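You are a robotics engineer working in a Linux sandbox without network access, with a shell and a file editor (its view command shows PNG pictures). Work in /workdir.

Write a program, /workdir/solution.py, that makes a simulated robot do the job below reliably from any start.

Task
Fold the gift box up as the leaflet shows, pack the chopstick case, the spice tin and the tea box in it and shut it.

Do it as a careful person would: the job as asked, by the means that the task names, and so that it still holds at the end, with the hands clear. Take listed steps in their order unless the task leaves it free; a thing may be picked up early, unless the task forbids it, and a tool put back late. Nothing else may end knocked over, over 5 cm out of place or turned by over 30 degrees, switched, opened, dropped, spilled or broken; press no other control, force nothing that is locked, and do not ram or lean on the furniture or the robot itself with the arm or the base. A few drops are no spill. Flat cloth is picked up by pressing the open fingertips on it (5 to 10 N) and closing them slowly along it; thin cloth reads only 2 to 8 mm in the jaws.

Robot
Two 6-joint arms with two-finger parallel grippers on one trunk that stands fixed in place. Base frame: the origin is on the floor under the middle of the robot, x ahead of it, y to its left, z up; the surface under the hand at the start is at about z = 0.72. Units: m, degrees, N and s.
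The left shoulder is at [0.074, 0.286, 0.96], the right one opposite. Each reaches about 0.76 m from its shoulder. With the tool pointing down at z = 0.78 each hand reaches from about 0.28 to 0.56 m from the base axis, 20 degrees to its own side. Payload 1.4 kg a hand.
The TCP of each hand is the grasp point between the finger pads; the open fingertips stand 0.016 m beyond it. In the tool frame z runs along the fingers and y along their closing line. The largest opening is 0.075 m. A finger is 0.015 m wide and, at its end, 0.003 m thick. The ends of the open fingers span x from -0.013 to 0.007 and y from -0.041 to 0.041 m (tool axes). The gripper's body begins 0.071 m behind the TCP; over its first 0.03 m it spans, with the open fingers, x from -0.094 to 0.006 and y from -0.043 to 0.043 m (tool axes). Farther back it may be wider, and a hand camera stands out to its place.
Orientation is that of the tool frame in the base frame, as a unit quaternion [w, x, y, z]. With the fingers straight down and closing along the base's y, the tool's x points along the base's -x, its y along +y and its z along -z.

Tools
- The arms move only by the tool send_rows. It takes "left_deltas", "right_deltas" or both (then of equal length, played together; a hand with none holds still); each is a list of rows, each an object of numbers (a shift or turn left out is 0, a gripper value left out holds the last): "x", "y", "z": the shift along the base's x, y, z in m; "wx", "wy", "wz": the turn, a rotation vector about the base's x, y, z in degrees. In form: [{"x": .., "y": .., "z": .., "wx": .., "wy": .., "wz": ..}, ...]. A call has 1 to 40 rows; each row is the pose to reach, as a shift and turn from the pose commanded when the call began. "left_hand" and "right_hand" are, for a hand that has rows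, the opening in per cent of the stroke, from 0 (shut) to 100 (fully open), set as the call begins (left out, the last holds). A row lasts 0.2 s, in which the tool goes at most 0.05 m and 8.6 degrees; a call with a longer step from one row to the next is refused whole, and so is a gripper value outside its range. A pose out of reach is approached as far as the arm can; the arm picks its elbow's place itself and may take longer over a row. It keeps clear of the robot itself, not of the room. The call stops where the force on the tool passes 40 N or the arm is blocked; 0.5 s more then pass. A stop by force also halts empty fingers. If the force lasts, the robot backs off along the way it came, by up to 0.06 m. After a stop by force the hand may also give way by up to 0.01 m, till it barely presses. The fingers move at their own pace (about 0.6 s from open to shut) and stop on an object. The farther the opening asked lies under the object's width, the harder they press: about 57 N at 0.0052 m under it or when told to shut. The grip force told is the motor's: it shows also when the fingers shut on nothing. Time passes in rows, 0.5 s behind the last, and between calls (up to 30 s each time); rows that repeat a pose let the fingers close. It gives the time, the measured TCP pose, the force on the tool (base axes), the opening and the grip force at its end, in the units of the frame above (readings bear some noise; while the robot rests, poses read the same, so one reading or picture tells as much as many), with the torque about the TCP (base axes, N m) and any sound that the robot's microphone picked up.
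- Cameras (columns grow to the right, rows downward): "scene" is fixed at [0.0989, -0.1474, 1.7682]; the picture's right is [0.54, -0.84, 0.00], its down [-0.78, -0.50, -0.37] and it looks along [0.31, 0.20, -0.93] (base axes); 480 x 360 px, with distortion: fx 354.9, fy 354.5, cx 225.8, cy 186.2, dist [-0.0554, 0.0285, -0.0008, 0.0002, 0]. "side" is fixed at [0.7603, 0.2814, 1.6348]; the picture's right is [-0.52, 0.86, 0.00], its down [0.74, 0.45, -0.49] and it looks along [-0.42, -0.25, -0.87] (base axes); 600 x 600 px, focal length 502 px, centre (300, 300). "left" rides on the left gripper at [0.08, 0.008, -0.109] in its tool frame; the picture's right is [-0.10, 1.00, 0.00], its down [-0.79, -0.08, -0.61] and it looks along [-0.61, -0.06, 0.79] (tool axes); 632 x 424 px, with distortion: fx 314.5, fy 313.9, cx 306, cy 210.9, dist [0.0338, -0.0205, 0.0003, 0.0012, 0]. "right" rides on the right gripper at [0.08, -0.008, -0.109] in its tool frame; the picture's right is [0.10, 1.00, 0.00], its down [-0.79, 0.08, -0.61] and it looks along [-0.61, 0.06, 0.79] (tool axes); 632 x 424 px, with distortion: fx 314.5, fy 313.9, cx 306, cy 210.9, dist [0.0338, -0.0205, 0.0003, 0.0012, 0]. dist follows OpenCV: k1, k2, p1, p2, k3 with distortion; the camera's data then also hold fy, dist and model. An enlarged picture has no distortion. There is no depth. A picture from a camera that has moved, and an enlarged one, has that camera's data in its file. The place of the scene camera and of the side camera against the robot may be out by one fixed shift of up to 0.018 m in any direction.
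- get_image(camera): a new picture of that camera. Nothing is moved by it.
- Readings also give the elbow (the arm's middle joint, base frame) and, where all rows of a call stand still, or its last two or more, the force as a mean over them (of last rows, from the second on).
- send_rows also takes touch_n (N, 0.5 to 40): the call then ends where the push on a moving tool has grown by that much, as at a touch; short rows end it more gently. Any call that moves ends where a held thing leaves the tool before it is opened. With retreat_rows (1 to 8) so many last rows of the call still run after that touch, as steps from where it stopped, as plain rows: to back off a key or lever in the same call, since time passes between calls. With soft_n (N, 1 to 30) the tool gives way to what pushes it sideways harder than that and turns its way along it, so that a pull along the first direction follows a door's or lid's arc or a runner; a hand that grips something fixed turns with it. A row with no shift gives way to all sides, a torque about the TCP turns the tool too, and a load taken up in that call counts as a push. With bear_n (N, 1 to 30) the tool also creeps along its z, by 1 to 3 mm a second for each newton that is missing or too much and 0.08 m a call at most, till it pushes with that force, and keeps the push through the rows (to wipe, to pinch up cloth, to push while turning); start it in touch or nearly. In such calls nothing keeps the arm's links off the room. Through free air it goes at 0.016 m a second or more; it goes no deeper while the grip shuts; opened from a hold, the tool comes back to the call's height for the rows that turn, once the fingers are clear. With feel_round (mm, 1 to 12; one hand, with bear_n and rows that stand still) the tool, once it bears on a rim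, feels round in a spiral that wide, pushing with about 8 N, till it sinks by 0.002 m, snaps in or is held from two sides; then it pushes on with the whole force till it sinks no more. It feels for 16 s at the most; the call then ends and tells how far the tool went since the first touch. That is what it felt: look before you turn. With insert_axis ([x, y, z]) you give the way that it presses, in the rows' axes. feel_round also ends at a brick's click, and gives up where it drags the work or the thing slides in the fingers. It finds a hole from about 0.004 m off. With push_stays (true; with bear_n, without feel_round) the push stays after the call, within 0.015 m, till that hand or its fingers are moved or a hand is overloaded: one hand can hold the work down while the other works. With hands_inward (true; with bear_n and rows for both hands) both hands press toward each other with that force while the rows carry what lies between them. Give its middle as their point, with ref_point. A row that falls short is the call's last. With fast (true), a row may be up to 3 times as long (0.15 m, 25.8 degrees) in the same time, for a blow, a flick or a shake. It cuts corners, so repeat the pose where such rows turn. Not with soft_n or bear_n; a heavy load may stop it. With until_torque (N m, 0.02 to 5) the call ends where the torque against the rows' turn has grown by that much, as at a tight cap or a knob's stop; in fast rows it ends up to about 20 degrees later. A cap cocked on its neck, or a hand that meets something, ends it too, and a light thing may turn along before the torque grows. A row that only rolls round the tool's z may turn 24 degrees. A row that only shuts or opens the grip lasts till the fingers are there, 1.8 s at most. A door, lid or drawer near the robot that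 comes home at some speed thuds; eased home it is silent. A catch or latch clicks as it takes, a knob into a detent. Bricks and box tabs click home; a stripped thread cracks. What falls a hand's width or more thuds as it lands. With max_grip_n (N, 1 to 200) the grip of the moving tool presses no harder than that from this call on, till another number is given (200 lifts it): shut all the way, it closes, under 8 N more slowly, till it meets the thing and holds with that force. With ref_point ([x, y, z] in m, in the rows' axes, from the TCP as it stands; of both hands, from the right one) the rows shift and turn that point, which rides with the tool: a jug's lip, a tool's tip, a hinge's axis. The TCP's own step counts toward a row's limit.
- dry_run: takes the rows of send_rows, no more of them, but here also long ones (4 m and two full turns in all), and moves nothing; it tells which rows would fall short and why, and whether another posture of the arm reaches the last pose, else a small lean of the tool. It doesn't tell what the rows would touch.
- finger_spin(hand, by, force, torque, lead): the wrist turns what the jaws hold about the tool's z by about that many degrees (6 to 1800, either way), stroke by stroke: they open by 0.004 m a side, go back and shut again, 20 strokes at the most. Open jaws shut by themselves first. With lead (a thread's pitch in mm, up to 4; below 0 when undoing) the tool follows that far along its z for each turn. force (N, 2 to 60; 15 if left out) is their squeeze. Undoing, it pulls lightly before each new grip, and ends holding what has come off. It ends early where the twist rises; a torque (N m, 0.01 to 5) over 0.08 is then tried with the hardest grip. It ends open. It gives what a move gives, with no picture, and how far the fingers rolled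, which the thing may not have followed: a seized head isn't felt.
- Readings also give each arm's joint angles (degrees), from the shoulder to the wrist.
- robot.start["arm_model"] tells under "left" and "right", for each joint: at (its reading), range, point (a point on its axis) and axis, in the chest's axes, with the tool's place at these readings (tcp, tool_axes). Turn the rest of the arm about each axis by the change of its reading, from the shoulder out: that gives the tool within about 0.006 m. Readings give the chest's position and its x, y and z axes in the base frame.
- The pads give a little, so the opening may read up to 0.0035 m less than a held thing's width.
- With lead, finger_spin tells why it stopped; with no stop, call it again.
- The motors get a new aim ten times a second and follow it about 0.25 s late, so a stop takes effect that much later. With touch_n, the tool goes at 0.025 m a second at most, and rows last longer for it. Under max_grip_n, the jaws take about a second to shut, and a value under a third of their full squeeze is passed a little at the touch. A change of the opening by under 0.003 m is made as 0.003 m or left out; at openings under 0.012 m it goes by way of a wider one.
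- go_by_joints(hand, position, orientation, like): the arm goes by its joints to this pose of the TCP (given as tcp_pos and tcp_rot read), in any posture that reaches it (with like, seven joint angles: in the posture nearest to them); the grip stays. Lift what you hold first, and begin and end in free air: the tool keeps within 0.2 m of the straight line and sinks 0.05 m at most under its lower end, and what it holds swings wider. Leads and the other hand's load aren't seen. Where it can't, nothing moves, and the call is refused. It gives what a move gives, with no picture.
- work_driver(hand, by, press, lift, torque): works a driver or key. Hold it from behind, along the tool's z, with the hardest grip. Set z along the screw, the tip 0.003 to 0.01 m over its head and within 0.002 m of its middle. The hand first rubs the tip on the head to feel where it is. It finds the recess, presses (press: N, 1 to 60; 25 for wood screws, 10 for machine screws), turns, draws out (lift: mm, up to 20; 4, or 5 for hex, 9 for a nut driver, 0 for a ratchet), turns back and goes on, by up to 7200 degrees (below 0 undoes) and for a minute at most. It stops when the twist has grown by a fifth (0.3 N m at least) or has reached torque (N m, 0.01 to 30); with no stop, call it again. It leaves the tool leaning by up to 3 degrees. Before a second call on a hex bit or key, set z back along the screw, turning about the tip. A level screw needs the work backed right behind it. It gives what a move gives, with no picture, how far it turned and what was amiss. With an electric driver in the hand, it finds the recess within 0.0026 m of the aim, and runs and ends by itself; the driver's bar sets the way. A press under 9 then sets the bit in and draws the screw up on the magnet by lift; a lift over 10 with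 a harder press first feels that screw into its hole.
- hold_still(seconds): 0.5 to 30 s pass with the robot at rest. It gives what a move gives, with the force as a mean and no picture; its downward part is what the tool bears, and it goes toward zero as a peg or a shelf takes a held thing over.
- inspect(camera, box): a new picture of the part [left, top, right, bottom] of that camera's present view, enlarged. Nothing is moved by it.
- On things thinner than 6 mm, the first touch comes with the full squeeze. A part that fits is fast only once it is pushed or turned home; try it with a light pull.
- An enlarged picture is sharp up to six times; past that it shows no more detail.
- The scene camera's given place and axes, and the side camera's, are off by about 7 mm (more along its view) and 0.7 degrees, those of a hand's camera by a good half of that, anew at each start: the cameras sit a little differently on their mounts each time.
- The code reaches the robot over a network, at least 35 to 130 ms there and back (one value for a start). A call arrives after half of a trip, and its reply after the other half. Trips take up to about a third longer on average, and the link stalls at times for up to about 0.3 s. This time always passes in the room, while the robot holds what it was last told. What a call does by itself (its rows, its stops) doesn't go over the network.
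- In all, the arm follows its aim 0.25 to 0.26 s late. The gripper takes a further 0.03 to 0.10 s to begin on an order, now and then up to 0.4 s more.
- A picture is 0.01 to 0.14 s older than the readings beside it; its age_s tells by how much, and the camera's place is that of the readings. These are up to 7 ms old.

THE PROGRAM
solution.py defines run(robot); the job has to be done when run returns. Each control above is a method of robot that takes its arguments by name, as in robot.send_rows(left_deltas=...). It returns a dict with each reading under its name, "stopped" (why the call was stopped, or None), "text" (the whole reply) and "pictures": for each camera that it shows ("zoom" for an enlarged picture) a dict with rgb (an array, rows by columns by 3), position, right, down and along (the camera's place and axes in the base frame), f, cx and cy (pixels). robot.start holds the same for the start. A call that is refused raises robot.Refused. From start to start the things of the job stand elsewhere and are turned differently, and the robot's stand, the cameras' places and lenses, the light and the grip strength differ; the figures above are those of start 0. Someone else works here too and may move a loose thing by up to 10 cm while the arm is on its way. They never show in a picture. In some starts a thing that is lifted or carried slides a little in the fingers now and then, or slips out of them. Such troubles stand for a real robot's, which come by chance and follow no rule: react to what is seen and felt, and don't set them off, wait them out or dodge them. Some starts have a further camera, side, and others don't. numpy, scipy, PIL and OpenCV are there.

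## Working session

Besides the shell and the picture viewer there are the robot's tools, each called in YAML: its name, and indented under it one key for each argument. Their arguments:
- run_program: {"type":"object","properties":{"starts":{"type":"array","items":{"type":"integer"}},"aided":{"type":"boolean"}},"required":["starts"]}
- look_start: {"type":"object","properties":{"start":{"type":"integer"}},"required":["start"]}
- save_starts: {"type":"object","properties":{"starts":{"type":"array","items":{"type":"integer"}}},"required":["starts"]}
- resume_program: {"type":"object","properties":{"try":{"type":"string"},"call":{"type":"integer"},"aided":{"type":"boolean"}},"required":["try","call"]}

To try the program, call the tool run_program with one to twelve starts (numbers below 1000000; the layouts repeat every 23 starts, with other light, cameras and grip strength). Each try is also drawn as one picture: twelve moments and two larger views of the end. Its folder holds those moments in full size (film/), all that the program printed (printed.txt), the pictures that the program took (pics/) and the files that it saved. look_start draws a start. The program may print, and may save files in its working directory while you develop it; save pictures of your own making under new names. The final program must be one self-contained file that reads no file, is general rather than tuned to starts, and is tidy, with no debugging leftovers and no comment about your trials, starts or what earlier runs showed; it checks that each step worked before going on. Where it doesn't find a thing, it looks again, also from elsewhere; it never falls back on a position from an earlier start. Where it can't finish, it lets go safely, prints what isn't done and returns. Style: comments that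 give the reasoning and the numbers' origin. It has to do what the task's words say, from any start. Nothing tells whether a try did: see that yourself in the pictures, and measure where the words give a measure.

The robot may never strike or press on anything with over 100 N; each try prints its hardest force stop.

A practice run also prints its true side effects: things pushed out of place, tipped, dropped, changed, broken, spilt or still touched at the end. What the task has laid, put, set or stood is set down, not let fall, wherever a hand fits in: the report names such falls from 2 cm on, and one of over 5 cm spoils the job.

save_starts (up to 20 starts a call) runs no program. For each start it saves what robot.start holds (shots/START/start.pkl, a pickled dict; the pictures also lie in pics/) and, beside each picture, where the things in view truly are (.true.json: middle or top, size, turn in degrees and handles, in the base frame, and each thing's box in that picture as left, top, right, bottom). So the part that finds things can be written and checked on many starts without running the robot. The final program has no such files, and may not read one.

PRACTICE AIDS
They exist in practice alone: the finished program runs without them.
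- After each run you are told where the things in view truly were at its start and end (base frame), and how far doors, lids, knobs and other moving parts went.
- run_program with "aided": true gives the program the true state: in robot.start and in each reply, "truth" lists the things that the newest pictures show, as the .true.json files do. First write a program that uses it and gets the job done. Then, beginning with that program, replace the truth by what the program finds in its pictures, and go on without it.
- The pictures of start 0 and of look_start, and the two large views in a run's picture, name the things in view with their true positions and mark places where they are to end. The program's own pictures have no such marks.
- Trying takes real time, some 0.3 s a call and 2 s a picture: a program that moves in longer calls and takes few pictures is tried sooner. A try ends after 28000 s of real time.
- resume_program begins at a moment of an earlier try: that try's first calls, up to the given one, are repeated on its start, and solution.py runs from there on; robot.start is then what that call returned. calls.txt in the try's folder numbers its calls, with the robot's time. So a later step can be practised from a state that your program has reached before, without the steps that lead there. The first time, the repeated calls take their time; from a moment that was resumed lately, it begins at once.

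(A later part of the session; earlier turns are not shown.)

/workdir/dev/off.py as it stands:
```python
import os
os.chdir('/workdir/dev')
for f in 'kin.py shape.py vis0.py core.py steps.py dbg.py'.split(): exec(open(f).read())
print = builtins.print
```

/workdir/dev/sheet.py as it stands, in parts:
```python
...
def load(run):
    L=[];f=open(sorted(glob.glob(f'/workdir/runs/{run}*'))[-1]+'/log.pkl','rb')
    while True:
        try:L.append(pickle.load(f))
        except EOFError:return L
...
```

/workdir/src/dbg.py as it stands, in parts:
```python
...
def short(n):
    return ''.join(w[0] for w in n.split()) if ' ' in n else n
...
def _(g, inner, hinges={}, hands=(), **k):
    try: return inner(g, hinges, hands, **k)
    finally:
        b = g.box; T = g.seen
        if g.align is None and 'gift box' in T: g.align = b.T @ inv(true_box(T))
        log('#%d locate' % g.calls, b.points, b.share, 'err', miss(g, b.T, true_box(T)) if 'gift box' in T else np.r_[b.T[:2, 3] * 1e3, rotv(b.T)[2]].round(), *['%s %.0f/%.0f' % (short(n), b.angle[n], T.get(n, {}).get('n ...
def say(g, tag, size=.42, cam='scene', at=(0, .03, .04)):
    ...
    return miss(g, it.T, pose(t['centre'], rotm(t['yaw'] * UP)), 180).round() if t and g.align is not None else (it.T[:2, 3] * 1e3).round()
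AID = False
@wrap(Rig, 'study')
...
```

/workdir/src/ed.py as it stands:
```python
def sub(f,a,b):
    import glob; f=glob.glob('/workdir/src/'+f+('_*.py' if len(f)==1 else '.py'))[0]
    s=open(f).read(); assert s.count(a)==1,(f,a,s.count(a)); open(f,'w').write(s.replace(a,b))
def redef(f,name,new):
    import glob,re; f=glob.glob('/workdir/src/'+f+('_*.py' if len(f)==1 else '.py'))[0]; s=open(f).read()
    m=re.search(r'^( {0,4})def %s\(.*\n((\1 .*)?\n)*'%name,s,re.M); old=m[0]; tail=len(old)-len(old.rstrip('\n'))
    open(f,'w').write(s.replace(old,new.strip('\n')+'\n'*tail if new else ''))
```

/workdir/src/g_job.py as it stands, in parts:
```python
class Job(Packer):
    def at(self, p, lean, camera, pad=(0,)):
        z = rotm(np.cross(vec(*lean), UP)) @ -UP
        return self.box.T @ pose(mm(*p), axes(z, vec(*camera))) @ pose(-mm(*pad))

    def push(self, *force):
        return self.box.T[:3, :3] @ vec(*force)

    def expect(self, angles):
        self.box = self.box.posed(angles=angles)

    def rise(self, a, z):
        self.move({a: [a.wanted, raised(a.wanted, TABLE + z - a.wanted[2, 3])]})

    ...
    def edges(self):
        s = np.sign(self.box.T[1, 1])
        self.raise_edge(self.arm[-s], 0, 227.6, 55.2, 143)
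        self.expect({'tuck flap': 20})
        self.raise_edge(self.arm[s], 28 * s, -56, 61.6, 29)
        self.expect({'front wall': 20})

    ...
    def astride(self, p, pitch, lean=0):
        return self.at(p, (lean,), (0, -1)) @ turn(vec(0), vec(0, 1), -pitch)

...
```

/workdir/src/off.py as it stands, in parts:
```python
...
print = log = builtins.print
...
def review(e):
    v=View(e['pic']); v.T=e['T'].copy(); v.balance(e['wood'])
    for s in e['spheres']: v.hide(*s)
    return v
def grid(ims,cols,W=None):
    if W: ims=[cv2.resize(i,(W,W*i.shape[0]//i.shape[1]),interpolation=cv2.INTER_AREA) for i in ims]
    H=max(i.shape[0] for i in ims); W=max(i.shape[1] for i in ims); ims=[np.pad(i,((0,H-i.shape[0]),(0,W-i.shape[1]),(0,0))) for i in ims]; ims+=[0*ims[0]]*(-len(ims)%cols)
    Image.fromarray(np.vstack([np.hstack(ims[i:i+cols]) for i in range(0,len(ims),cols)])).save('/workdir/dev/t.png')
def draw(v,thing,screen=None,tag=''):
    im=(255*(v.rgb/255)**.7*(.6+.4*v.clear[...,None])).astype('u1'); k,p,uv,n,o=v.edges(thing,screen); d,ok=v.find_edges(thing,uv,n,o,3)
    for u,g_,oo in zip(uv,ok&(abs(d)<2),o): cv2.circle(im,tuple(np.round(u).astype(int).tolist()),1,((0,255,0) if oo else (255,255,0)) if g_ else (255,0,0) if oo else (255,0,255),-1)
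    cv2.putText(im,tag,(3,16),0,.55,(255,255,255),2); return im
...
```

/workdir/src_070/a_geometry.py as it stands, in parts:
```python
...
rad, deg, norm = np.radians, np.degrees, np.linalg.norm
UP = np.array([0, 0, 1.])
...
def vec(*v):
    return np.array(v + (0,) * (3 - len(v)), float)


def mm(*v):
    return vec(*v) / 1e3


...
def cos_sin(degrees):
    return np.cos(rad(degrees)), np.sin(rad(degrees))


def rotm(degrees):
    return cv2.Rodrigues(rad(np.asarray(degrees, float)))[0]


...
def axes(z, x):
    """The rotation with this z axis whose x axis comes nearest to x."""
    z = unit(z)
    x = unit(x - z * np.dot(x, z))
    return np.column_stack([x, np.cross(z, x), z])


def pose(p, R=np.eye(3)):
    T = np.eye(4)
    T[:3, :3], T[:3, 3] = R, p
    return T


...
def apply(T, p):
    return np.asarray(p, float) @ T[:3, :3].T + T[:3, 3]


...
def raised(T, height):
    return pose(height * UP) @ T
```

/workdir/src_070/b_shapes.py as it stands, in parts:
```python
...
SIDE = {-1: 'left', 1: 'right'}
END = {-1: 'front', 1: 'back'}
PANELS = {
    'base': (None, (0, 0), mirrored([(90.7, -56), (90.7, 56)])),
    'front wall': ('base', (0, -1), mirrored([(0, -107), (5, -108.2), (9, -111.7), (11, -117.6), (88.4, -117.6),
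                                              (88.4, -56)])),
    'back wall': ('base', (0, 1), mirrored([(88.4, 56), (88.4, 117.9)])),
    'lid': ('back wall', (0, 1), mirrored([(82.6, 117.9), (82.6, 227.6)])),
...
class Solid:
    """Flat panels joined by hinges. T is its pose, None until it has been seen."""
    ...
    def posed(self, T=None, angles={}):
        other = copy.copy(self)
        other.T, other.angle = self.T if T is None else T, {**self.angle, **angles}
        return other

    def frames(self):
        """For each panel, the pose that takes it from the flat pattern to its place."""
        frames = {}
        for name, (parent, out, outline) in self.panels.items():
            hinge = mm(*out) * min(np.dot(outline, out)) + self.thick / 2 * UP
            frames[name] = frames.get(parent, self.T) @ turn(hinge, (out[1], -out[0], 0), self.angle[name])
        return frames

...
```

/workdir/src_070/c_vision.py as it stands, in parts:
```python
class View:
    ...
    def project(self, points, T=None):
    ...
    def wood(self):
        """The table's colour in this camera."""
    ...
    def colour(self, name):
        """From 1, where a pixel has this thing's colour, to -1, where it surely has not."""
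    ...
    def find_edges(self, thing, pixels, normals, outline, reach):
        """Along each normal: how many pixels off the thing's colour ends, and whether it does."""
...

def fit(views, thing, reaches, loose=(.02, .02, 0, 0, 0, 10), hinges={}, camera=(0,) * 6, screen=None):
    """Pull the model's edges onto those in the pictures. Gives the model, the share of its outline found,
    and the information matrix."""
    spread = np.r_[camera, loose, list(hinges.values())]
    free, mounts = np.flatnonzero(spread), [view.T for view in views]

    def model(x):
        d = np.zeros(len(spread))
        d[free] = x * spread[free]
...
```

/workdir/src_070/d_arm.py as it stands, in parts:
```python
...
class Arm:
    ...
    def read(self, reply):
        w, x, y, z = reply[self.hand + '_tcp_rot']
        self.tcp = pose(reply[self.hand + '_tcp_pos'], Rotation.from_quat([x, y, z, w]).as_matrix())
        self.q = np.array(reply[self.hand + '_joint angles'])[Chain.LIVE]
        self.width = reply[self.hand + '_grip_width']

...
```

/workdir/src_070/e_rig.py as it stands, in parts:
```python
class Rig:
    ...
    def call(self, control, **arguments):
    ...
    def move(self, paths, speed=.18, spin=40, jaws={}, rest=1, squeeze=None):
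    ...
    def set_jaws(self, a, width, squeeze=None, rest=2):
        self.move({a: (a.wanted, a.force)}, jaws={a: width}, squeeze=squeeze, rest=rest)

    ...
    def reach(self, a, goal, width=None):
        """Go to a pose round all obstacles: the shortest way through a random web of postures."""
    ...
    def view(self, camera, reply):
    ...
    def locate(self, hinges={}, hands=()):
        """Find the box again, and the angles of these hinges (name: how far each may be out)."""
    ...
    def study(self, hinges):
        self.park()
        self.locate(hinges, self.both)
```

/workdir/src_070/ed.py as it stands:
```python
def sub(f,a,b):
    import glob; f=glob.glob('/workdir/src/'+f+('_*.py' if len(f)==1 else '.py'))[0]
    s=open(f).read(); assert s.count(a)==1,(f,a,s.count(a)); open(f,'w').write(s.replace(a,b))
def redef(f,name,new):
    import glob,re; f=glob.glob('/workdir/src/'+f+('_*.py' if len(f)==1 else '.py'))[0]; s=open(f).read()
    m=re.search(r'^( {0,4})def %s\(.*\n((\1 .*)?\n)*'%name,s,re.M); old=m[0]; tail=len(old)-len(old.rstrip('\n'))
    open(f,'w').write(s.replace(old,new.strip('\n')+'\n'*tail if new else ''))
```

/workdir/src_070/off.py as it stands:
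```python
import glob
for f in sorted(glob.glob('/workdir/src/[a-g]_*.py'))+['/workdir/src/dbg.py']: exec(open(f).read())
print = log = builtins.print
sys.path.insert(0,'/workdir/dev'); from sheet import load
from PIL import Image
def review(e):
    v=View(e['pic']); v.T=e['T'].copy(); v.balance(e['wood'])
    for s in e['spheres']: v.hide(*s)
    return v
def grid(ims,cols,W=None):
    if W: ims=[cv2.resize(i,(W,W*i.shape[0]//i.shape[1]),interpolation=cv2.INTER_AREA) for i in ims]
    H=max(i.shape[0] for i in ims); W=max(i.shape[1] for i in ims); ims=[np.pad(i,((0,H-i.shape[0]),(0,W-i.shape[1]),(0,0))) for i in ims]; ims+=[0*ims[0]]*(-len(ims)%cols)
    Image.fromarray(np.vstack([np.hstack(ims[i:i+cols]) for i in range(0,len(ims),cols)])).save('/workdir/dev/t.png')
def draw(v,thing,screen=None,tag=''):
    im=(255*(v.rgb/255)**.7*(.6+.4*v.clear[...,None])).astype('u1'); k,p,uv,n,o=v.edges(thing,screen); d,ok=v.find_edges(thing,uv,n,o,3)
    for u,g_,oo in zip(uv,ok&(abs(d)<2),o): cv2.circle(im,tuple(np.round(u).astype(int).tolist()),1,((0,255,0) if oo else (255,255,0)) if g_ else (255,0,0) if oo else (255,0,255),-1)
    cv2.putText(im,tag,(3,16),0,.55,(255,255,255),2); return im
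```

```bash
cd /workdir/src && python3 - <<'EOF'
from ed import *
redef('g','walls','''
    def walls(self):
        s = np.sign(self.box.T[1, 1])
        front, back = self.arm[s], self.arm[-s]

        def finger(y, z, lean):
            return self.at((20 * s, y, z), (0, lean), (-s,), (-2,))

        def behind(w, r, angle, lean=45):
            c, n = cos_sin(angle)
            return finger(w * (56 + r * c + 4 * n), r * n - 4 * c, -w * np.interp(angle, (95, 130), (lean, 36)))

        self.reach(back, finger(29, 15, -40), 0)
        self.reach(front, finger(-140, 40, 45), 0)
        self.locate()
        self.move({back: [finger(29, 2, -40), (finger(29, 2, -40), -10 * UP)]}, .03)
        self.move({front: [behind(-1, 80, 8), behind(-1, 52, 12)] + [behind(-1, 50, d) for d in range(25, 146, 20)]
                   + [(behind(-1, 50, 145), -7 * UP)]}, .08)
        self.move({back: [back.wanted, raised(back.wanted, .07), finger(310, 50, -45)]})
        self.move({back: [behind(1, 250, 2.6), behind(1, 204, 3), behind(1, 200, 15)]}, .08)
        self.move({back: [behind(1, 200, d) for d in range(30, 121, 15)]}, .12, rest=12)
        say(self, 'arc')
        self.move({back: [behind(1, 200, d) for d in range(105, 44, -15)] + [behind(1, 130, 25, 66)]})
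        self.move({back: behind(1, 50, 42, 66)}, .08)
        say(self, 'low')
        self.move({back: [behind(1, 50, 55, 55)] + [(behind(1, 50, d), self.push(0, *cos_sin(d + 90)) * 3)
                                                    for d in range(70, 146, 15)] + [(behind(1, 50, 145), -7 * UP)],
                   front: [(front.wanted, self.push(0, force, -7)) for force in (0, 2, 3, 3, 3, 2, 1, 0)]}, .06)
        say(self, 'over')
        self.call('hold_still', seconds=12)
        for a, w, y in (back, 1, 180), (front, -1, -110):
            self.move({a: [behind(w, 50, d) for d in range(145, 84, -15)] + [finger(y, 65, -45 * w)]}, .08)
        self.expect({'front wall': 88, 'back wall': 78, 'lid': -4})
        self.study({'front wall': 10, 'back wall': 10, 'lid': 5, 'tuck flap': 10})
''')
redef('g','ear','''
    def pinch_over(self, a, panel, hinge, attitude, fold=165):
        frame = self.box.frames()[panel]

        def behind(angle, width, r=35, force=0):
            c, n = cos_sin(angle)
            p = mm(*hinge) + mm(a.s * (r * c + 2 * n), 0, r * n - 2 * c - width / 2)
            return frame @ pose(p, attitude), force * frame[:3, :3] @ (-a.s * n, 0, max(c, 0))

        self.reach(a, behind(-22, 42, 70)[0], .042)
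        self.move({a: [behind(-32, 42, 44), behind(0, 42, 38)]
                   + [behind(angle, 42, force=2) for angle in (25, 50, 75, 95, 115)]}, .06)
        for angle in 132, 148, fold:
            width = 35 * cos_sin(angle)[1] + 2
            self.move({a: behind(angle, width, force=2)}, .08, jaws={a: width / 1e3}, squeeze=200,
                      rest=10 * (angle == fold))
        say(self, 'pinch', at=(0, .05, .08))
        self.move({a: behind(140, 28)}, .1, jaws={a: .028}, rest=0)
        self.move({a: [behind(115, 45), behind(90, 45), behind(50, 45, 50)]}, .08, jaws={a: .045})

    def back_ear(self, a):
        s, wall = a.s, self.box.frames()['back wall']

        def behind(angle, r=35):
            (c, n), t = cos_sin(angle), np.interp(angle, (40, 160), (0, 1))
            way = vec(*cos_sin(20 * t)) * (-s, 1, 0)
            return pose(apply(wall, mm(s * (88.4 + r * c + 4 * n), 90 - 18 * t, r * n - 5 * c - 3)),
                        rotm(self.push(10)) @ self.at((0,), (57 - 9 * t) * way, -way)[:3, :3])

        back = pose(self.push(0, .025))
        self.reach(a, back @ behind(0, 75), 0)
        self.move({a: [back @ behind(0, 41), behind(0, 39)] + [behind(d) for d in range(20, 161, 20)]}, .08, rest=15)
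        say(self, 'ear')
        self.move({a: [behind(135), behind(110), behind(85), behind(30, 90)]}, .08)
''')
redef('g','ears','''
    def ears(self, s):
        a, holder = self.arm[s], self.arm[-s]

        def inside(z):
            return self.astride((-30 * s, 10, z), 36)

        self.reach(holder, inside(75), .06)
        self.locate()
        self.move({holder: [inside(75), inside(14)]})
        self.move({holder: [inside(4), (inside(4), -20 * UP)]}, .03)
        self.locate()
        self.back_ear(a)
        self.expect({f'{SIDE[s]} back ear': 88})
        self.pinch_over(a, 'front wall', (88.4 * s, -84), axes((-.79 * s, .62, 0), vec(0, 1)))
        self.expect({f'{SIDE[s]} front ear': 90})
        self.rise(holder, .075)
        self.study({'front wall': 8, 'back wall': 8, 'lid': 3, **{f'{SIDE[s]} {end} ear': 15 for end in END.values()}})
''')
redef('g','wing','''
    def wing(self, s):
        a, holder = self.arm[s], self.arm[-s]

        def grip(back=0):
            return (self.box.frames()['tuck flap'] @ pose(mm(-52 * s, 262, .8), axes((.87 * s, -.5, 0), vec(0, 1)))
                    @ pose(-back * UP))

        self.reach(holder, grip(.05), .05)
        self.locate()
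        self.move({holder: [grip(.05), grip()]}, .08)
        self.grip(holder, 20)
        self.move({holder: (grip(), -8 * UP)})
        self.pinch_over(a, 'lid', (82.6 * s, 178), axes((-.94 * s, -.34, 0), vec(0, -1)))
        self.expect({f'{SIDE[s]} lid wing': 90})
        self.move({holder: holder.wanted})
        self.set_jaws(holder, .04)
        self.move({holder: grip(.05)}, .1)
        self.study({'lid': 5, 'tuck flap': 10, f'{SIDE[s]} lid wing': 15})
''')
EOF
grep -n "def _(g, inner, hinges, \*a" -A4 dbg.py | cut -c1-150; grep -n "box/\|gift box" /dev/null; python3 - <<'EOF'
exec(open('/workdir/src/off.py').read())
for e in load('071_start8'):
    if 165<e['n']<175 or e['n'] in (213,): print(e['n'],e['tag'],e.get('cam'),e['pic']['rgb'].shape,list(e.get('truth',{})))
EOF
```

```text
92:def _(g, inner, hinges, *a, **k):
93-    if not AID: return inner(g, hinges, *a, **k)
94-    g.park(); g.zoom(g.box, .04); true = {n: t['now'] for n, t in g.true.items() if n in PANELS and 'now' in t}; g.expect(true); log('#%d TRUE' % g
95-    inner(g, hinges, *a, **k); g.expect(true)
168 _ scene (358, 480, 3) ['gift box', 'chopstick case', 'inside', 'spice tin', 'tea box', 'left lid wing']
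169 locate scene (358, 480, 3) ['gift box', 'chopstick case', 'inside', 'spice tin', 'tea box', 'left lid wing']
170 locate left (424, 632, 3) ['gift box', 'chopstick case', 'inside', 'spice tin', 'tea box', 'left lid wing']
171 locate right (424, 632, 3) ['gift box', 'chopstick case', 'inside', 'spice tin', 'tea box', 'left lid wing']
173 locate scene (358, 480, 3) ['gift box', 'chopstick case', 'inside', 'spice tin', 'tea box', 'front wall', 'left front ear', 'back wall', 'lid', 'left outer wall', 'right front ear', 'left back ear', 'left lid wing', 'left wall top', 'tuck flap', 'right outer wall']
213 ear None (358, 480, 3) []
```

```bash
cd /workdir/src && head -2 ../runs/071_start8/calls.txt; tail -1 ../runs/071_start8/calls.txt; python3 - <<'EOF'
from ed import *
s=open('dbg.py').read(); s=s[:s.index('AID = False')]; open('dbg.py','w').write(s)
sub('dbg',"*['%s %.0f/%.0f' % (short(n), b.angle[n], T.get(n, {}).get('now', np.nan)) for n in hinges])","*['%s %.0f' % (short(n), b.angle[n]) + ('/%.0f' % T[n]['now'] if n in T else '') for n in PANELS if n in hinges or n in T and abs(T[n]['now'] - b.angle[n]) > 5])")
EOF
SHOW=walls,back_ear,pinch_over,clamp,side,shut ./mk; ./f 8
```

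```text
1 3.3 s send_rows
2 3.4 s get_image
296 538.0 s send_rows
CHECKPOINT shut 389 t=0 09:30:06 cpu 59 /tmp/f8
```

run_program:
  starts: [8,17]
  aided: true

```text
start 8: the program ran to its end; ended at 474 s after 234 calls; force stops 0; side effects: gift box is still touched; gift box left side is still touched; picture: runs/072_start8/film.png
truly, at the start (base frame, m): gift box middle [0.478, 0.076, 0.721], turned -72.0 degrees; chopstick case middle [0.542, 0.48, 0.728], turned -37.0 degrees; gift box inside top [0.482, 0.078, 0.722], turned -72.0 degrees; spice tin middle [0.408, -0.256, 0.729], turned -64.0 degrees; tea box middle [0.666, -0.179, 0.729], turned 104.0 degrees; gift box right front ear middle [0.431, -0.057, 0.721], turned to -0.0 degrees (shut 90.0, open 0.0); gift box front wall middle [0.395, 0.05, 0.721], turned to 0.0 degrees (shut 90.0, open 0.0); gift box right outer wall middle [0.515, -0.04, 0.721], turned to -0.0 degrees (shut 90.0, open 0.0); gift box right wall top middle [0.525, -0.072, 0.721], turned to 0.0 degrees (shut 90.0, open 0.0); gift box right inner wall middle [0.535, -0.103, 0.721], turned to 0.0 degrees (shut 90.0, open 0.0); gift box left front ear middle [0.363, 0.159, 0.721], turned to -0.0 degrees (shut 90.0, open 0.0); gift box left wall top middle [0.431, 0.225, 0.721], turned to 0.0 degrees (shut 90.0, open 0.0); gift box left inner wall middle [0.421, 0.256, 0.721], turned to 0.0 degrees (shut 90.0, open 0.0); gift box left outer wall middle [0.441, 0.193, 0.721], turned to -0.0 degrees (shut 90.0, open 0.0); gift box right back ear middle [0.594, -0.006, 0.721], turned to 0.0 degrees (shut 90.0, open 0.0); gift box back wall middle [0.561, 0.103, 0.721], turned to -0.0 degrees (shut 90.0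, open 0.0)
truly, at the end (base frame, m): gift box middle [0.471, -0.002, 0.721], turned -85.0 degrees; chopstick case middle [0.542, 0.48, 0.728], turned -37.0 degrees; gift box inside top [0.475, -0.002, 0.722], turned -85.0 degrees; spice tin middle [0.388, -0.371, 0.729], turned 0.0 degrees; tea box middle [0.593, -0.311, 0.729], turned 104.0 degrees; gift box left outer wall middle [0.459, 0.119, 0.721], turned to -0.0 degrees (shut 90.0, open 0.0); gift box left back ear middle [0.507, 0.091, 0.758], turned to 87.7 degrees (shut 90.0, open 0.0); gift box right front ear middle [0.427, -0.12, 0.75], turned to 2.0 degrees (shut 90.0, open 0.0); gift box left front ear middle [0.405, 0.105, 0.75], turned to 2.3 degrees (shut 90.0, open 0.0); gift box left wall top middle [0.456, 0.152, 0.721], turned to 1.0 degrees (shut 90.0, open 0.0); gift box front wall middle [0.415, -0.008, 0.752], turned to 90.3 degrees (shut 90.0, open 0.0); gift box left inner wall middle [0.453, 0.185, 0.722], turned to 0.0 degrees (shut 90.0, open 0.0); gift box right outer wall middle [0.482, -0.124, 0.721], turned to 0.0 degrees (shut 90.0, open 0.0); gift box back wall middle [0.539, 0.004, 0.75], turned to 66.5 degrees (shut 90.0, open 0.0); gift box right wall top middle [0.485, -0.157, 0.721], turned to 1.1 degrees (shut 90.0, open 0.0); gift box right back ear middle [0.524, -0.086, 0.758], turned to 89.3 degrees (shut 90.0, open 0.0)
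truly, parts that move: gift box right front ear turns from 90 (shut) to 0 (open) degrees: -0 at the start, -24.2 to 14.5 on the way, 2 at the end; gift box front wall turns from 90 (shut) to 0 (open) degrees: 0 at the start, 0 to 150.9 on the way, 90.3 at the end; gift box right outer wall turns from 90 (shut) to 0 (open) degrees: -0 at the start, -0.5 to 0.6 on the way, 0 at the end; gift box right wall top turns from 90 (shut) to 0 (open) degrees: 0 at the start, -0.1 to 1.2 on the way, 1.1 at the end; gift box right inner wall turns from 90 (shut) to 0 (open) degrees: 0 at the start, 0 to 0.1 on the way, 0.1 at the end; gift box left front ear turns from 90 (shut) to 0 (open) degrees: -0 at the start, -24.2 to 15.3 on the way, 2.3 at the end; gift box left wall top turns from 90 (shut) to 0 (open) degrees: 0 at the start, 0 to 1.7 on the way, 1 at the end; gift box left inner wall turns from 90 (shut) to 0 (open) degrees: 0 at the start, 0 to 0 on the way, 0 at the end

start 17: the program ran to its end; ended at 439 s after 231 calls; force stops 0; side effects: gift box is still touched; gift box left side is still touched; picture: runs/072_start17/film.png
truly, at the start (base frame, m): gift box middle [0.356, -0.08, 0.721], turned -104.0 degrees; chopstick case middle [0.443, 0.253, 0.728], turned 35.0 degrees; gift box inside top [0.36, -0.081, 0.722], turned -104.0 degrees; spice tin middle [0.333, -0.368, 0.729], turned 173.0 degrees; tea box middle [0.506, -0.264, 0.731], turned 145.0 degrees; gift box left front ear middle [0.301, 0.05, 0.721], turned to -0.0 degrees (shut 90.0, open 0.0); gift box right inner wall middle [0.311, -0.263, 0.721], turned to 0.0 degrees (shut 90.0, open 0.0); gift box left wall top middle [0.394, 0.071, 0.721], turned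 to 0.0 degrees (shut 90.0, open 0.0); gift box left outer wall middle [0.386, 0.039, 0.721], turned to -0.0 degrees (shut 90.0, open 0.0); gift box left inner wall middle [0.402, 0.103, 0.721], turned to 0.0 degrees (shut 90.0, open 0.0); gift box right wall top middle [0.319, -0.231, 0.721], turned to 0.0 degrees (shut 90.0, open 0.0); gift box right back ear middle [0.412, -0.21, 0.721], turned to 0.0 degrees (shut 90.0, open 0.0); gift box right outer wall middle [0.327, -0.198, 0.721], turned to 0.0 degrees (shut 90.0, open 0.0); gift box front wall middle [0.272, -0.059, 0.721], turned to 0.0 degrees (shut 90.0, open 0.0); gift box left back ear middle [0.466, 0.009, 0.721], turned to 0.0 degrees (shut 90.0, open 0.0); gift box right lid wing middle [0.5, -0.224, 0.721], turned to -0.0 degrees (shut 90.0, open 0.0)
truly, at the end (base frame, m): gift box middle [0.479, -0.012, 0.721], turned -84.0 degrees; chopstick case middle [0.432, 0.37, 0.728], turned 0.0 degrees; gift box inside top [0.483, -0.012, 0.722], turned -84.0 degrees; spice tin middle [0.333, -0.368, 0.729], turned 173.0 degrees; tea box middle [0.524, -0.369, 0.729], turned -179.0 degrees; gift box left outer wall middle [0.466, 0.109, 0.721], turned to -0.0 degrees (shut 90.0, open 0.0); gift box left back ear middle [0.515, 0.081, 0.758], turned to 87.7 degrees (shut 90.0, open 0.0); gift box right front ear middle [0.435, -0.131, 0.75], turned to 1.5 degrees (shut 90.0, open 0.0); gift box left front ear middle [0.411, 0.094, 0.75], turned to 1.4 degrees (shut 90.0, open 0.0); gift box left wall top middle [0.463, 0.142, 0.721], turned to 1.0 degrees (shut 90.0, open 0.0); gift box front wall middle [0.423, -0.018, 0.752], turned to 88.0 degrees (shut 90.0, open 0.0); gift box left inner wall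 middle [0.459, 0.175, 0.722], turned to 0.1 degrees (shut 90.0, open 0.0); gift box right outer wall middle [0.492, -0.134, 0.721], turned to -0.0 degrees (shut 90.0, open 0.0); gift box back wall middle [0.548, -0.005, 0.749], turned to 65.6 degrees (shut 90.0, open 0.0); gift box right wall top middle [0.496, -0.167, 0.721], turned to 1.2 degrees (shut 90.0, open 0.0); gift box right back ear middle [0.534, -0.096, 0.758], turned to 87.7 degrees (shut 90.0, open 0.0)
truly, parts that move: gift box left front ear turns from 90 (shut) to 0 (open) degrees: -0 at the start, -13.2 to 13.7 on the way, 1.4 at the end; gift box right inner wall turns from 90 (shut) to 0 (open) degrees: 0 at the start, 0 to 0 on the way, 0 at the end; gift box left wall top turns from 90 (shut) to 0 (open) degrees: 0 at the start, -0.1 to 1.1 on the way, 1 at the end; gift box left outer wall turns from 90 (shut) to 0 (open) degrees: -0 at the start, -0.9 to 0.7 on the way, -0 at the end; gift box left inner wall turns from 90 (shut) to 0 (open) degrees: 0 at the start, 0 to 0.1 on the way, 0.1 at the end; gift box right wall top turns from 90 (shut) to 0 (open) degrees: 0 at the start, 0 to 1.6 on the way, 1.2 at the end; gift box right back ear turns from 90 (shut) to 0 (open) degrees: 0 at the start, -2.7 to 155.8 on the way, 87.7 at the end; gift box right outer wall turns from 90 (shut) to 0 (open) degrees: 0 at the start, -1.4 to 0.2 on the way, -0 at the end
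```

```bash
cd /workdir; FROM="CHECKPOINT clear" src/l 'locate.*\]$|taken|^drag| put | over [LR] [^|]*$'
```

```text
== 072_start17
CHECKPOINT clear 86 t=126 09:32:36
CHECKPOINT drag 105 t=161 09:33:23
#112 lifted -3 L [4 148 -4] e[4 0 -6] R [0 267 43] e[4 0 -4]
#122 lifted -2 L [-29 -104 47] e[2 -5 -5] R [-24 20 -2] e[4 -4 -4]
CHECKPOINT edges 124 t=209 09:34:17
#133 arc L [-16 -26 22] e[1 -8 -10] R [-18 -42 178] e[0 -2 3] | bw=108 fw=146 lfe=-11 lid=10 rfe=-11 tf=27 | box 402 37 -177
#136 low L [-16 -26 22] e[1 -8 -10] R [-18 96 30] e[0 0 0] | bw=51 fw=146 lfe=-12 rfe=-12 tf=23 | box 402 37 -177
#138 over L [-16 -25 21] e[1 -7 -10] R [-20 16 34] e[-3 -1 2] | bw=138 fw=147 lfe=-13 llw=-4 lid=-18 rfe=-13 tf=16 | box 403 37 -177
#146 locate 600 0.73 err [1.1 0. -0.2] fw 89 bw 77 lid -6 tf 16/17
CHECKPOINT walls 146 t=269 09:35:52
#154 shifted left 8 L [41 12 43] e[-1 1 1] w2
#161 locate 669 0.85 err [-0.1 0.3 0.2] fw 87 bw 77 lid -7 tf 14
#169 shifted left 11 L [8 -52 43] e[2 2 1] w2
#176 locate 707 0.79 err [-0.1 -0.3 0.1] fw 86 bw 77 lid -8 tf 15
CHECKPOINT shift 176 t=319 09:37:10
#184 ear L [-56 47 21] e[1 0 2] R [34 1 -3] e[4 -9 -7] w60 | bw=64 lbe=156 lid=-7 | box 430 0 -90
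#191 pinch L [-62 -66 23] e[-6 -12 -6] w10 R [34 3 -2] e[4 -6 -6] w60 | bw=64 fw=100 lfe=11 | box 432 -1 -90
#202 locate 521 0.60 err [-0.1 -0.6 0.5] fw 87 bw 65 lid -8 lfe 90 lbe 89
#204 locate 285 0.87 err [-0.1 -0.4 0.3] lfe 90/2
#207 locate 295 0.86 err [-0.1 -0.4 0.3] lfe 90/2
#210 ear L [-31 0 -5] e[-1 -9 -9] w60 R [60 48 19] e[3 -3 -2] | bw=65 lid=-7 rbe=156 | box 451 -3 -104
#217 pinch L [-30 2 -5] e[0 -8 -9] w60 R [69 -66 18] e[13 -13 -11] w11 | bw=65 fw=99 rfe=13 | box 452 -3 -104
#225 locate 559 0.68 err [-0.1 -0.2 0.2] fw 80 bw 66 lid -7 rfe 90 rbe 89
CHECKPOINT ears 225 t=422 09:39:53
#227 locate 289 0.89 err [-0. -0.6 0.2] fw 80/88 lfe 90/1
[('run', 1390), ('clamp', 1174), ('reach', 636)] Failed('the right hand cannot reach')
== 072_start8
CHECKPOINT clear 75 t=129 09:32:31
CHECKPOINT drag 94 t=165 09:33:15
#101 lifted 16 L [-3 244 35] e[-7 -22 -11] R [-3 152 -1] e[-3 4 -3]
#110 lifted 0 L [1 265 42] e[-3 -2 -5] R [-1 149 -1] e[-1 1 -3]
#120 lifted 20 L [26 21 -2] e[-2 -3 -4] R [29 -70 42] e[-3 28 -10]
#129 lifted -1 L [25 21 -2] e[-3 -3 -4] R [32 -101 49] e[0 -3 -3]
CHECKPOINT edges 131 t=241 09:34:46
#140 arc L [15 -41 176] e[-3 0 1] R [22 -18 26] e[4 -1 -6] | bw=108 fw=150 lfe=-21 lid=10 rfe=-21 tf=30 | box 422 -33 -4
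#143 low L [18 95 30] e[0 -1 -1] R [22 -18 25] e[4 -1 -7] | bw=51 fw=151 lfe=-23 rfe=-23 tf=25 | box 422 -33 -4
#145 over L [18 16 35] e[0 -1 4] R [22 -18 25] e[4 -1 -7] | bw=138 fw=151 lfe=-24 lid=-20 rfe=-24 rlw=-6 tf=19 | box 422 -33 -4
#153 locate 464 0.61 err [0.7 -1. 0.2] fw 92 bw 77 lid -7 tf 20
CHECKPOINT walls 153 t=302 09:36:26
#155 locate 213 0.75 err [0.4 -1.1 0. ] lfe 0/-10 rfe 0/-10
#160 shifted right 9 R [-64 29 42] e[1 1 0] w2
#167 locate 413 0.67 err [-0.2 -0.1 0.3] fw 92 bw 77 lid -8 tf 18
#169 locate 280 0.94 err [0.3 0. 0.1] lfe 0/-10 rfe 0/-10
#175 shifted right 11 R [2 -61 43] e[0 1 1] w2
#182 locate 564 0.68 err [0.5 -0.1 0.2] fw 87 bw 76 lid -8 tf 18 lfe 0/-10
CHECKPOINT shift 182 t=352 09:37:40
#184 locate 290 0.87 err [0.3 -0.1 0.2] lfe 0/-10 rfe 0/-10
#187 locate 292 0.86 err [0.2 0.6 0. ] lfe 0/-10 rfe 0/-10
#190 ear L [-57 47 19] e[0 0 0] R [29 6 4] e[-2 -2 0] w60 | bw=66 lbe=156 lfe=-10 lid=-8 rfe=-10 | box 422 3 -90
#197 pinch L [-62 -66 22] e[-7 -13 -7] w10 R [29 8 4] e[-1 0 0] w60 | bw=66 fw=97 lfe=15 rfe=-10 | box 424 2 -90
#205 locate 551 0.71 err [0.4 0.1 0. ] fw 87 bw 66 lid -8 lfe 90/2 lbe 88
#207 locate 312 0.87 err [0.3 0.1 0.1] lfe 90/2 rfe 0/-10
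#210 locate 315 0.87 err [0.3 0.4 0.2] lfe 90/2 rfe 0/-10
#213 ear L [-29 4 0] e[2 -6 -4] w60 R [58 48 19] e[2 -3 -2] | bw=66 lfe=2 lid=-8 rbe=159 rfe=-10 | box 443 4 -101
#220 pinch L [-30 11 -1] e[0 1 -5] w60 R [58 -56 26] e[3 -4 -3] w11 | bw=66 fw=99 lfe=2 rfe=9 | box 451 4 -98
#228 locate 544 0.66 err [0.6 -0.4 0.5] fw 93 bw 66 lid -8 rfe 90 rbe 91
CHECKPOINT ears 228 t=456 09:40:20
#230 locate 317 0.93 err [0.2 -0. 0.1] lfe 90/2
[('run', 1390), ('clamp', 1174), ('reach', 636)] Failed('the right hand cannot reach')
```

```bash
cd /workdir; python3 dev/sheet.py 072_start8 3 480 187 197 203 213 220 226
```

```text
(no output)
```

View /workdir/dev/t.png

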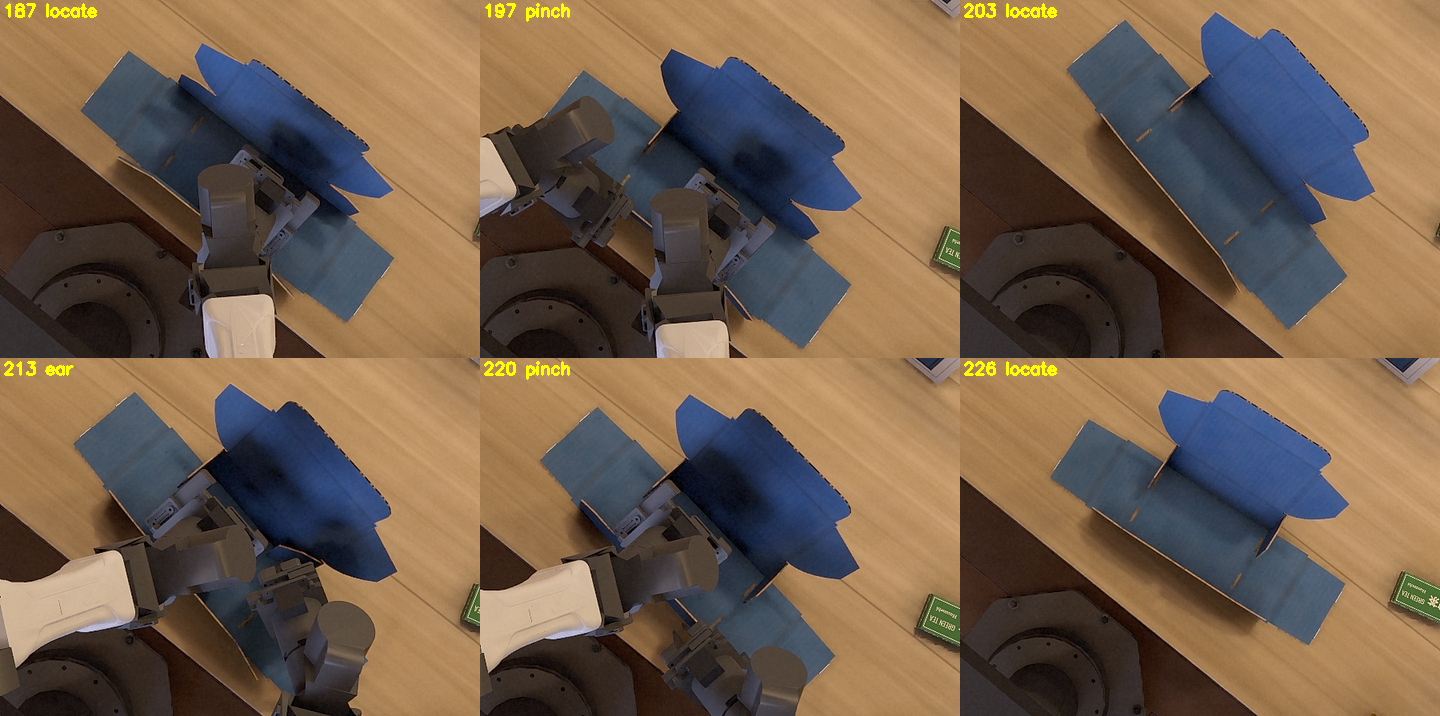

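```bash
cd /workdir
cd src; python3 - <<'EOF'
from ed import *
sub('g',"def pinch_over(self, a, panel, hinge, attitude, fold=165):","def pinch_over(self, a, panel, hinge, attitude, lead, fold=165):")
sub('g',"            return frame @ pose(p, attitude), force","""            R = rotm(np.interp(angle, (40, 100), (lead, 0)) * np.cross(attitude[:, 2], UP)) @ attitude
            return frame @ pose(p, R), force""")
sub('g',"        for angle in 132, 148, fold:","""        say(self, 'round', at=(0, .05, .08))
        for angle in 132, 148, fold:""")
sub('g',"(88.4 * s, -84), axes((-.79 * s, .62, 0), vec(0, 1)))","(88.4 * s, -77), axes((-.74 * s, .67, 0), vec(0, 1)), 24)")
sub('g',"axes((-.94 * s, -.34, 0), vec(0, -1)))","axes((-.94 * s, -.34, 0), vec(0, -1)), 0)")
sub('c',"def fit(views","""def agreement(view, box):
    \"\"\"How well a picture bears the model out: edge points that show, less those that don't, and card on wood.\"\"\"
    _, _, pixels, normals, outline = view.edges(box)
    offset, found = view.find_edges(box, pixels, normals, outline, 4)
    shadow = np.zeros_like(view.clear)
    for F, corners in zip(box.frames().values(), box.corners):
        cv2.fillPoly(shadow, [view.project(apply(F, corners)).round().astype('i4')], 1)
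    cell = (.005 * view.f[0] / norm((view.T - box.T)[:3, 3])) ** 2
    return found @ (1 - (offset / 6) ** 2) - .4 * outline.sum() + (shadow * view.card).sum() / cell


def scan(views, box, hinge, angles):
    return max((box.posed(angles={hinge: angle}) for angle in angles),
               key=lambda other: sum(agreement(view, other) for view in views))


def fit(views""")
EOF
cat > t4.py <<'EOF'
exec(open('/workdir/src/off.py').read())
def studies(run):
    L=load(run)
    for i,e in enumerate(L):
        if e.get('cam')=='scene' and e['tag']=='locate' and [x.get('cam') for x in L[i+1:i+3]]==['left','right']:
            nxt=next((x for x in L[i+3:] if x.get('box')),e); V=[review(x) for x in L[i:i+3]]
            for v in V: v.card=v.colour('gift box')*v.clear
            yield e['n'],V,Solid('gift box',PANELS,1.6,0.).posed(*nxt['box']),{n:t['now'] for n,t in nxt['truth'].items() if n in PANELS}
if __name__=='__main__':
  ims=[]
  for run,ns,H in (('072_start8',(203,),'ear'),('071_start8',(243,),'ear'),('070_start4',(256,),'ear'),('070_start4',(436,461),'wing'),('070_start4',(461,),'flap')):
    for n,V,box,true in studies(run):
        if n not in ns: continue
        for h in [h for h in PANELS if h.endswith(H)]:
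            A=np.arange(-20,131,5); t0=time.time(); S=np.array([[agreement(v,box.posed(angles={h:a})) for a in A] for v in V]); T=S.sum(0); b=A[T.argmax()]
            print(run,n,short(h),true.get(h),'->',b,A[S.argmax(1)],'margin %.0f'%(T.max()-T[abs(A-b)>12].max()),'%.1fs'%(time.time()-t0)); box=box.posed(angles={h:b})
        if n in (256,461) and H!='flap': ims+=[draw(v,box) for v in V]
  grid(ims,3)
EOF
python3 t4.py
```

```text
072_start8 203 lfe 2.4 -> 10 [ 10  25 -20] margin 2 1.1s
072_start8 203 lbe 87.8 -> 85 [100  90 110] margin 7 1.1s
072_start8 203 rfe -10.5 -> 110 [110 -20 -20] margin 5 1.2s
072_start8 203 rbe -1.2 -> 0 [  0 -20   0] margin 70 1.2s
071_start8 243 lfe 51.9 -> 55 [ 55 -20  55] margin 12 1.2s
071_start8 243 lbe 35.9 -> 35 [40 55 35] margin 11 1.2s
071_start8 243 rfe 50.3 -> 50 [ 50 -20  50] margin 15 1.2s
071_start8 243 rbe None -> 40 [ 40 -20 -20] margin 11 1.0s
070_start4 256 lfe 89.0 -> 90 [ 90 -20  90] margin 9 1.3s
070_start4 256 lbe 88.1 -> 90 [90 90 65] margin 20 1.2s
070_start4 256 rfe 87.7 -> 50 [ 85 -20  50] margin 0 1.3s
070_start4 256 rbe 87.7 -> 90 [ 90 -20 -20] margin 13 1.2s
070_start4 436 llw 0.6 -> 5 [  5   5 -20] margin 67 1.2s
070_start4 436 rlw 91.6 -> 90 [ 90 -20  50] margin 4 1.2s
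070_start4 461 llw 93.3 -> 95 [ 95  35 -20] margin 15 1.3s
070_start4 461 rlw 91.5 -> 90 [ 90 -20  30] margin 8 1.1s
070_start4 461 tf 19.8 -> 15 [ 15  25 -20] margin 58 1.3s
```

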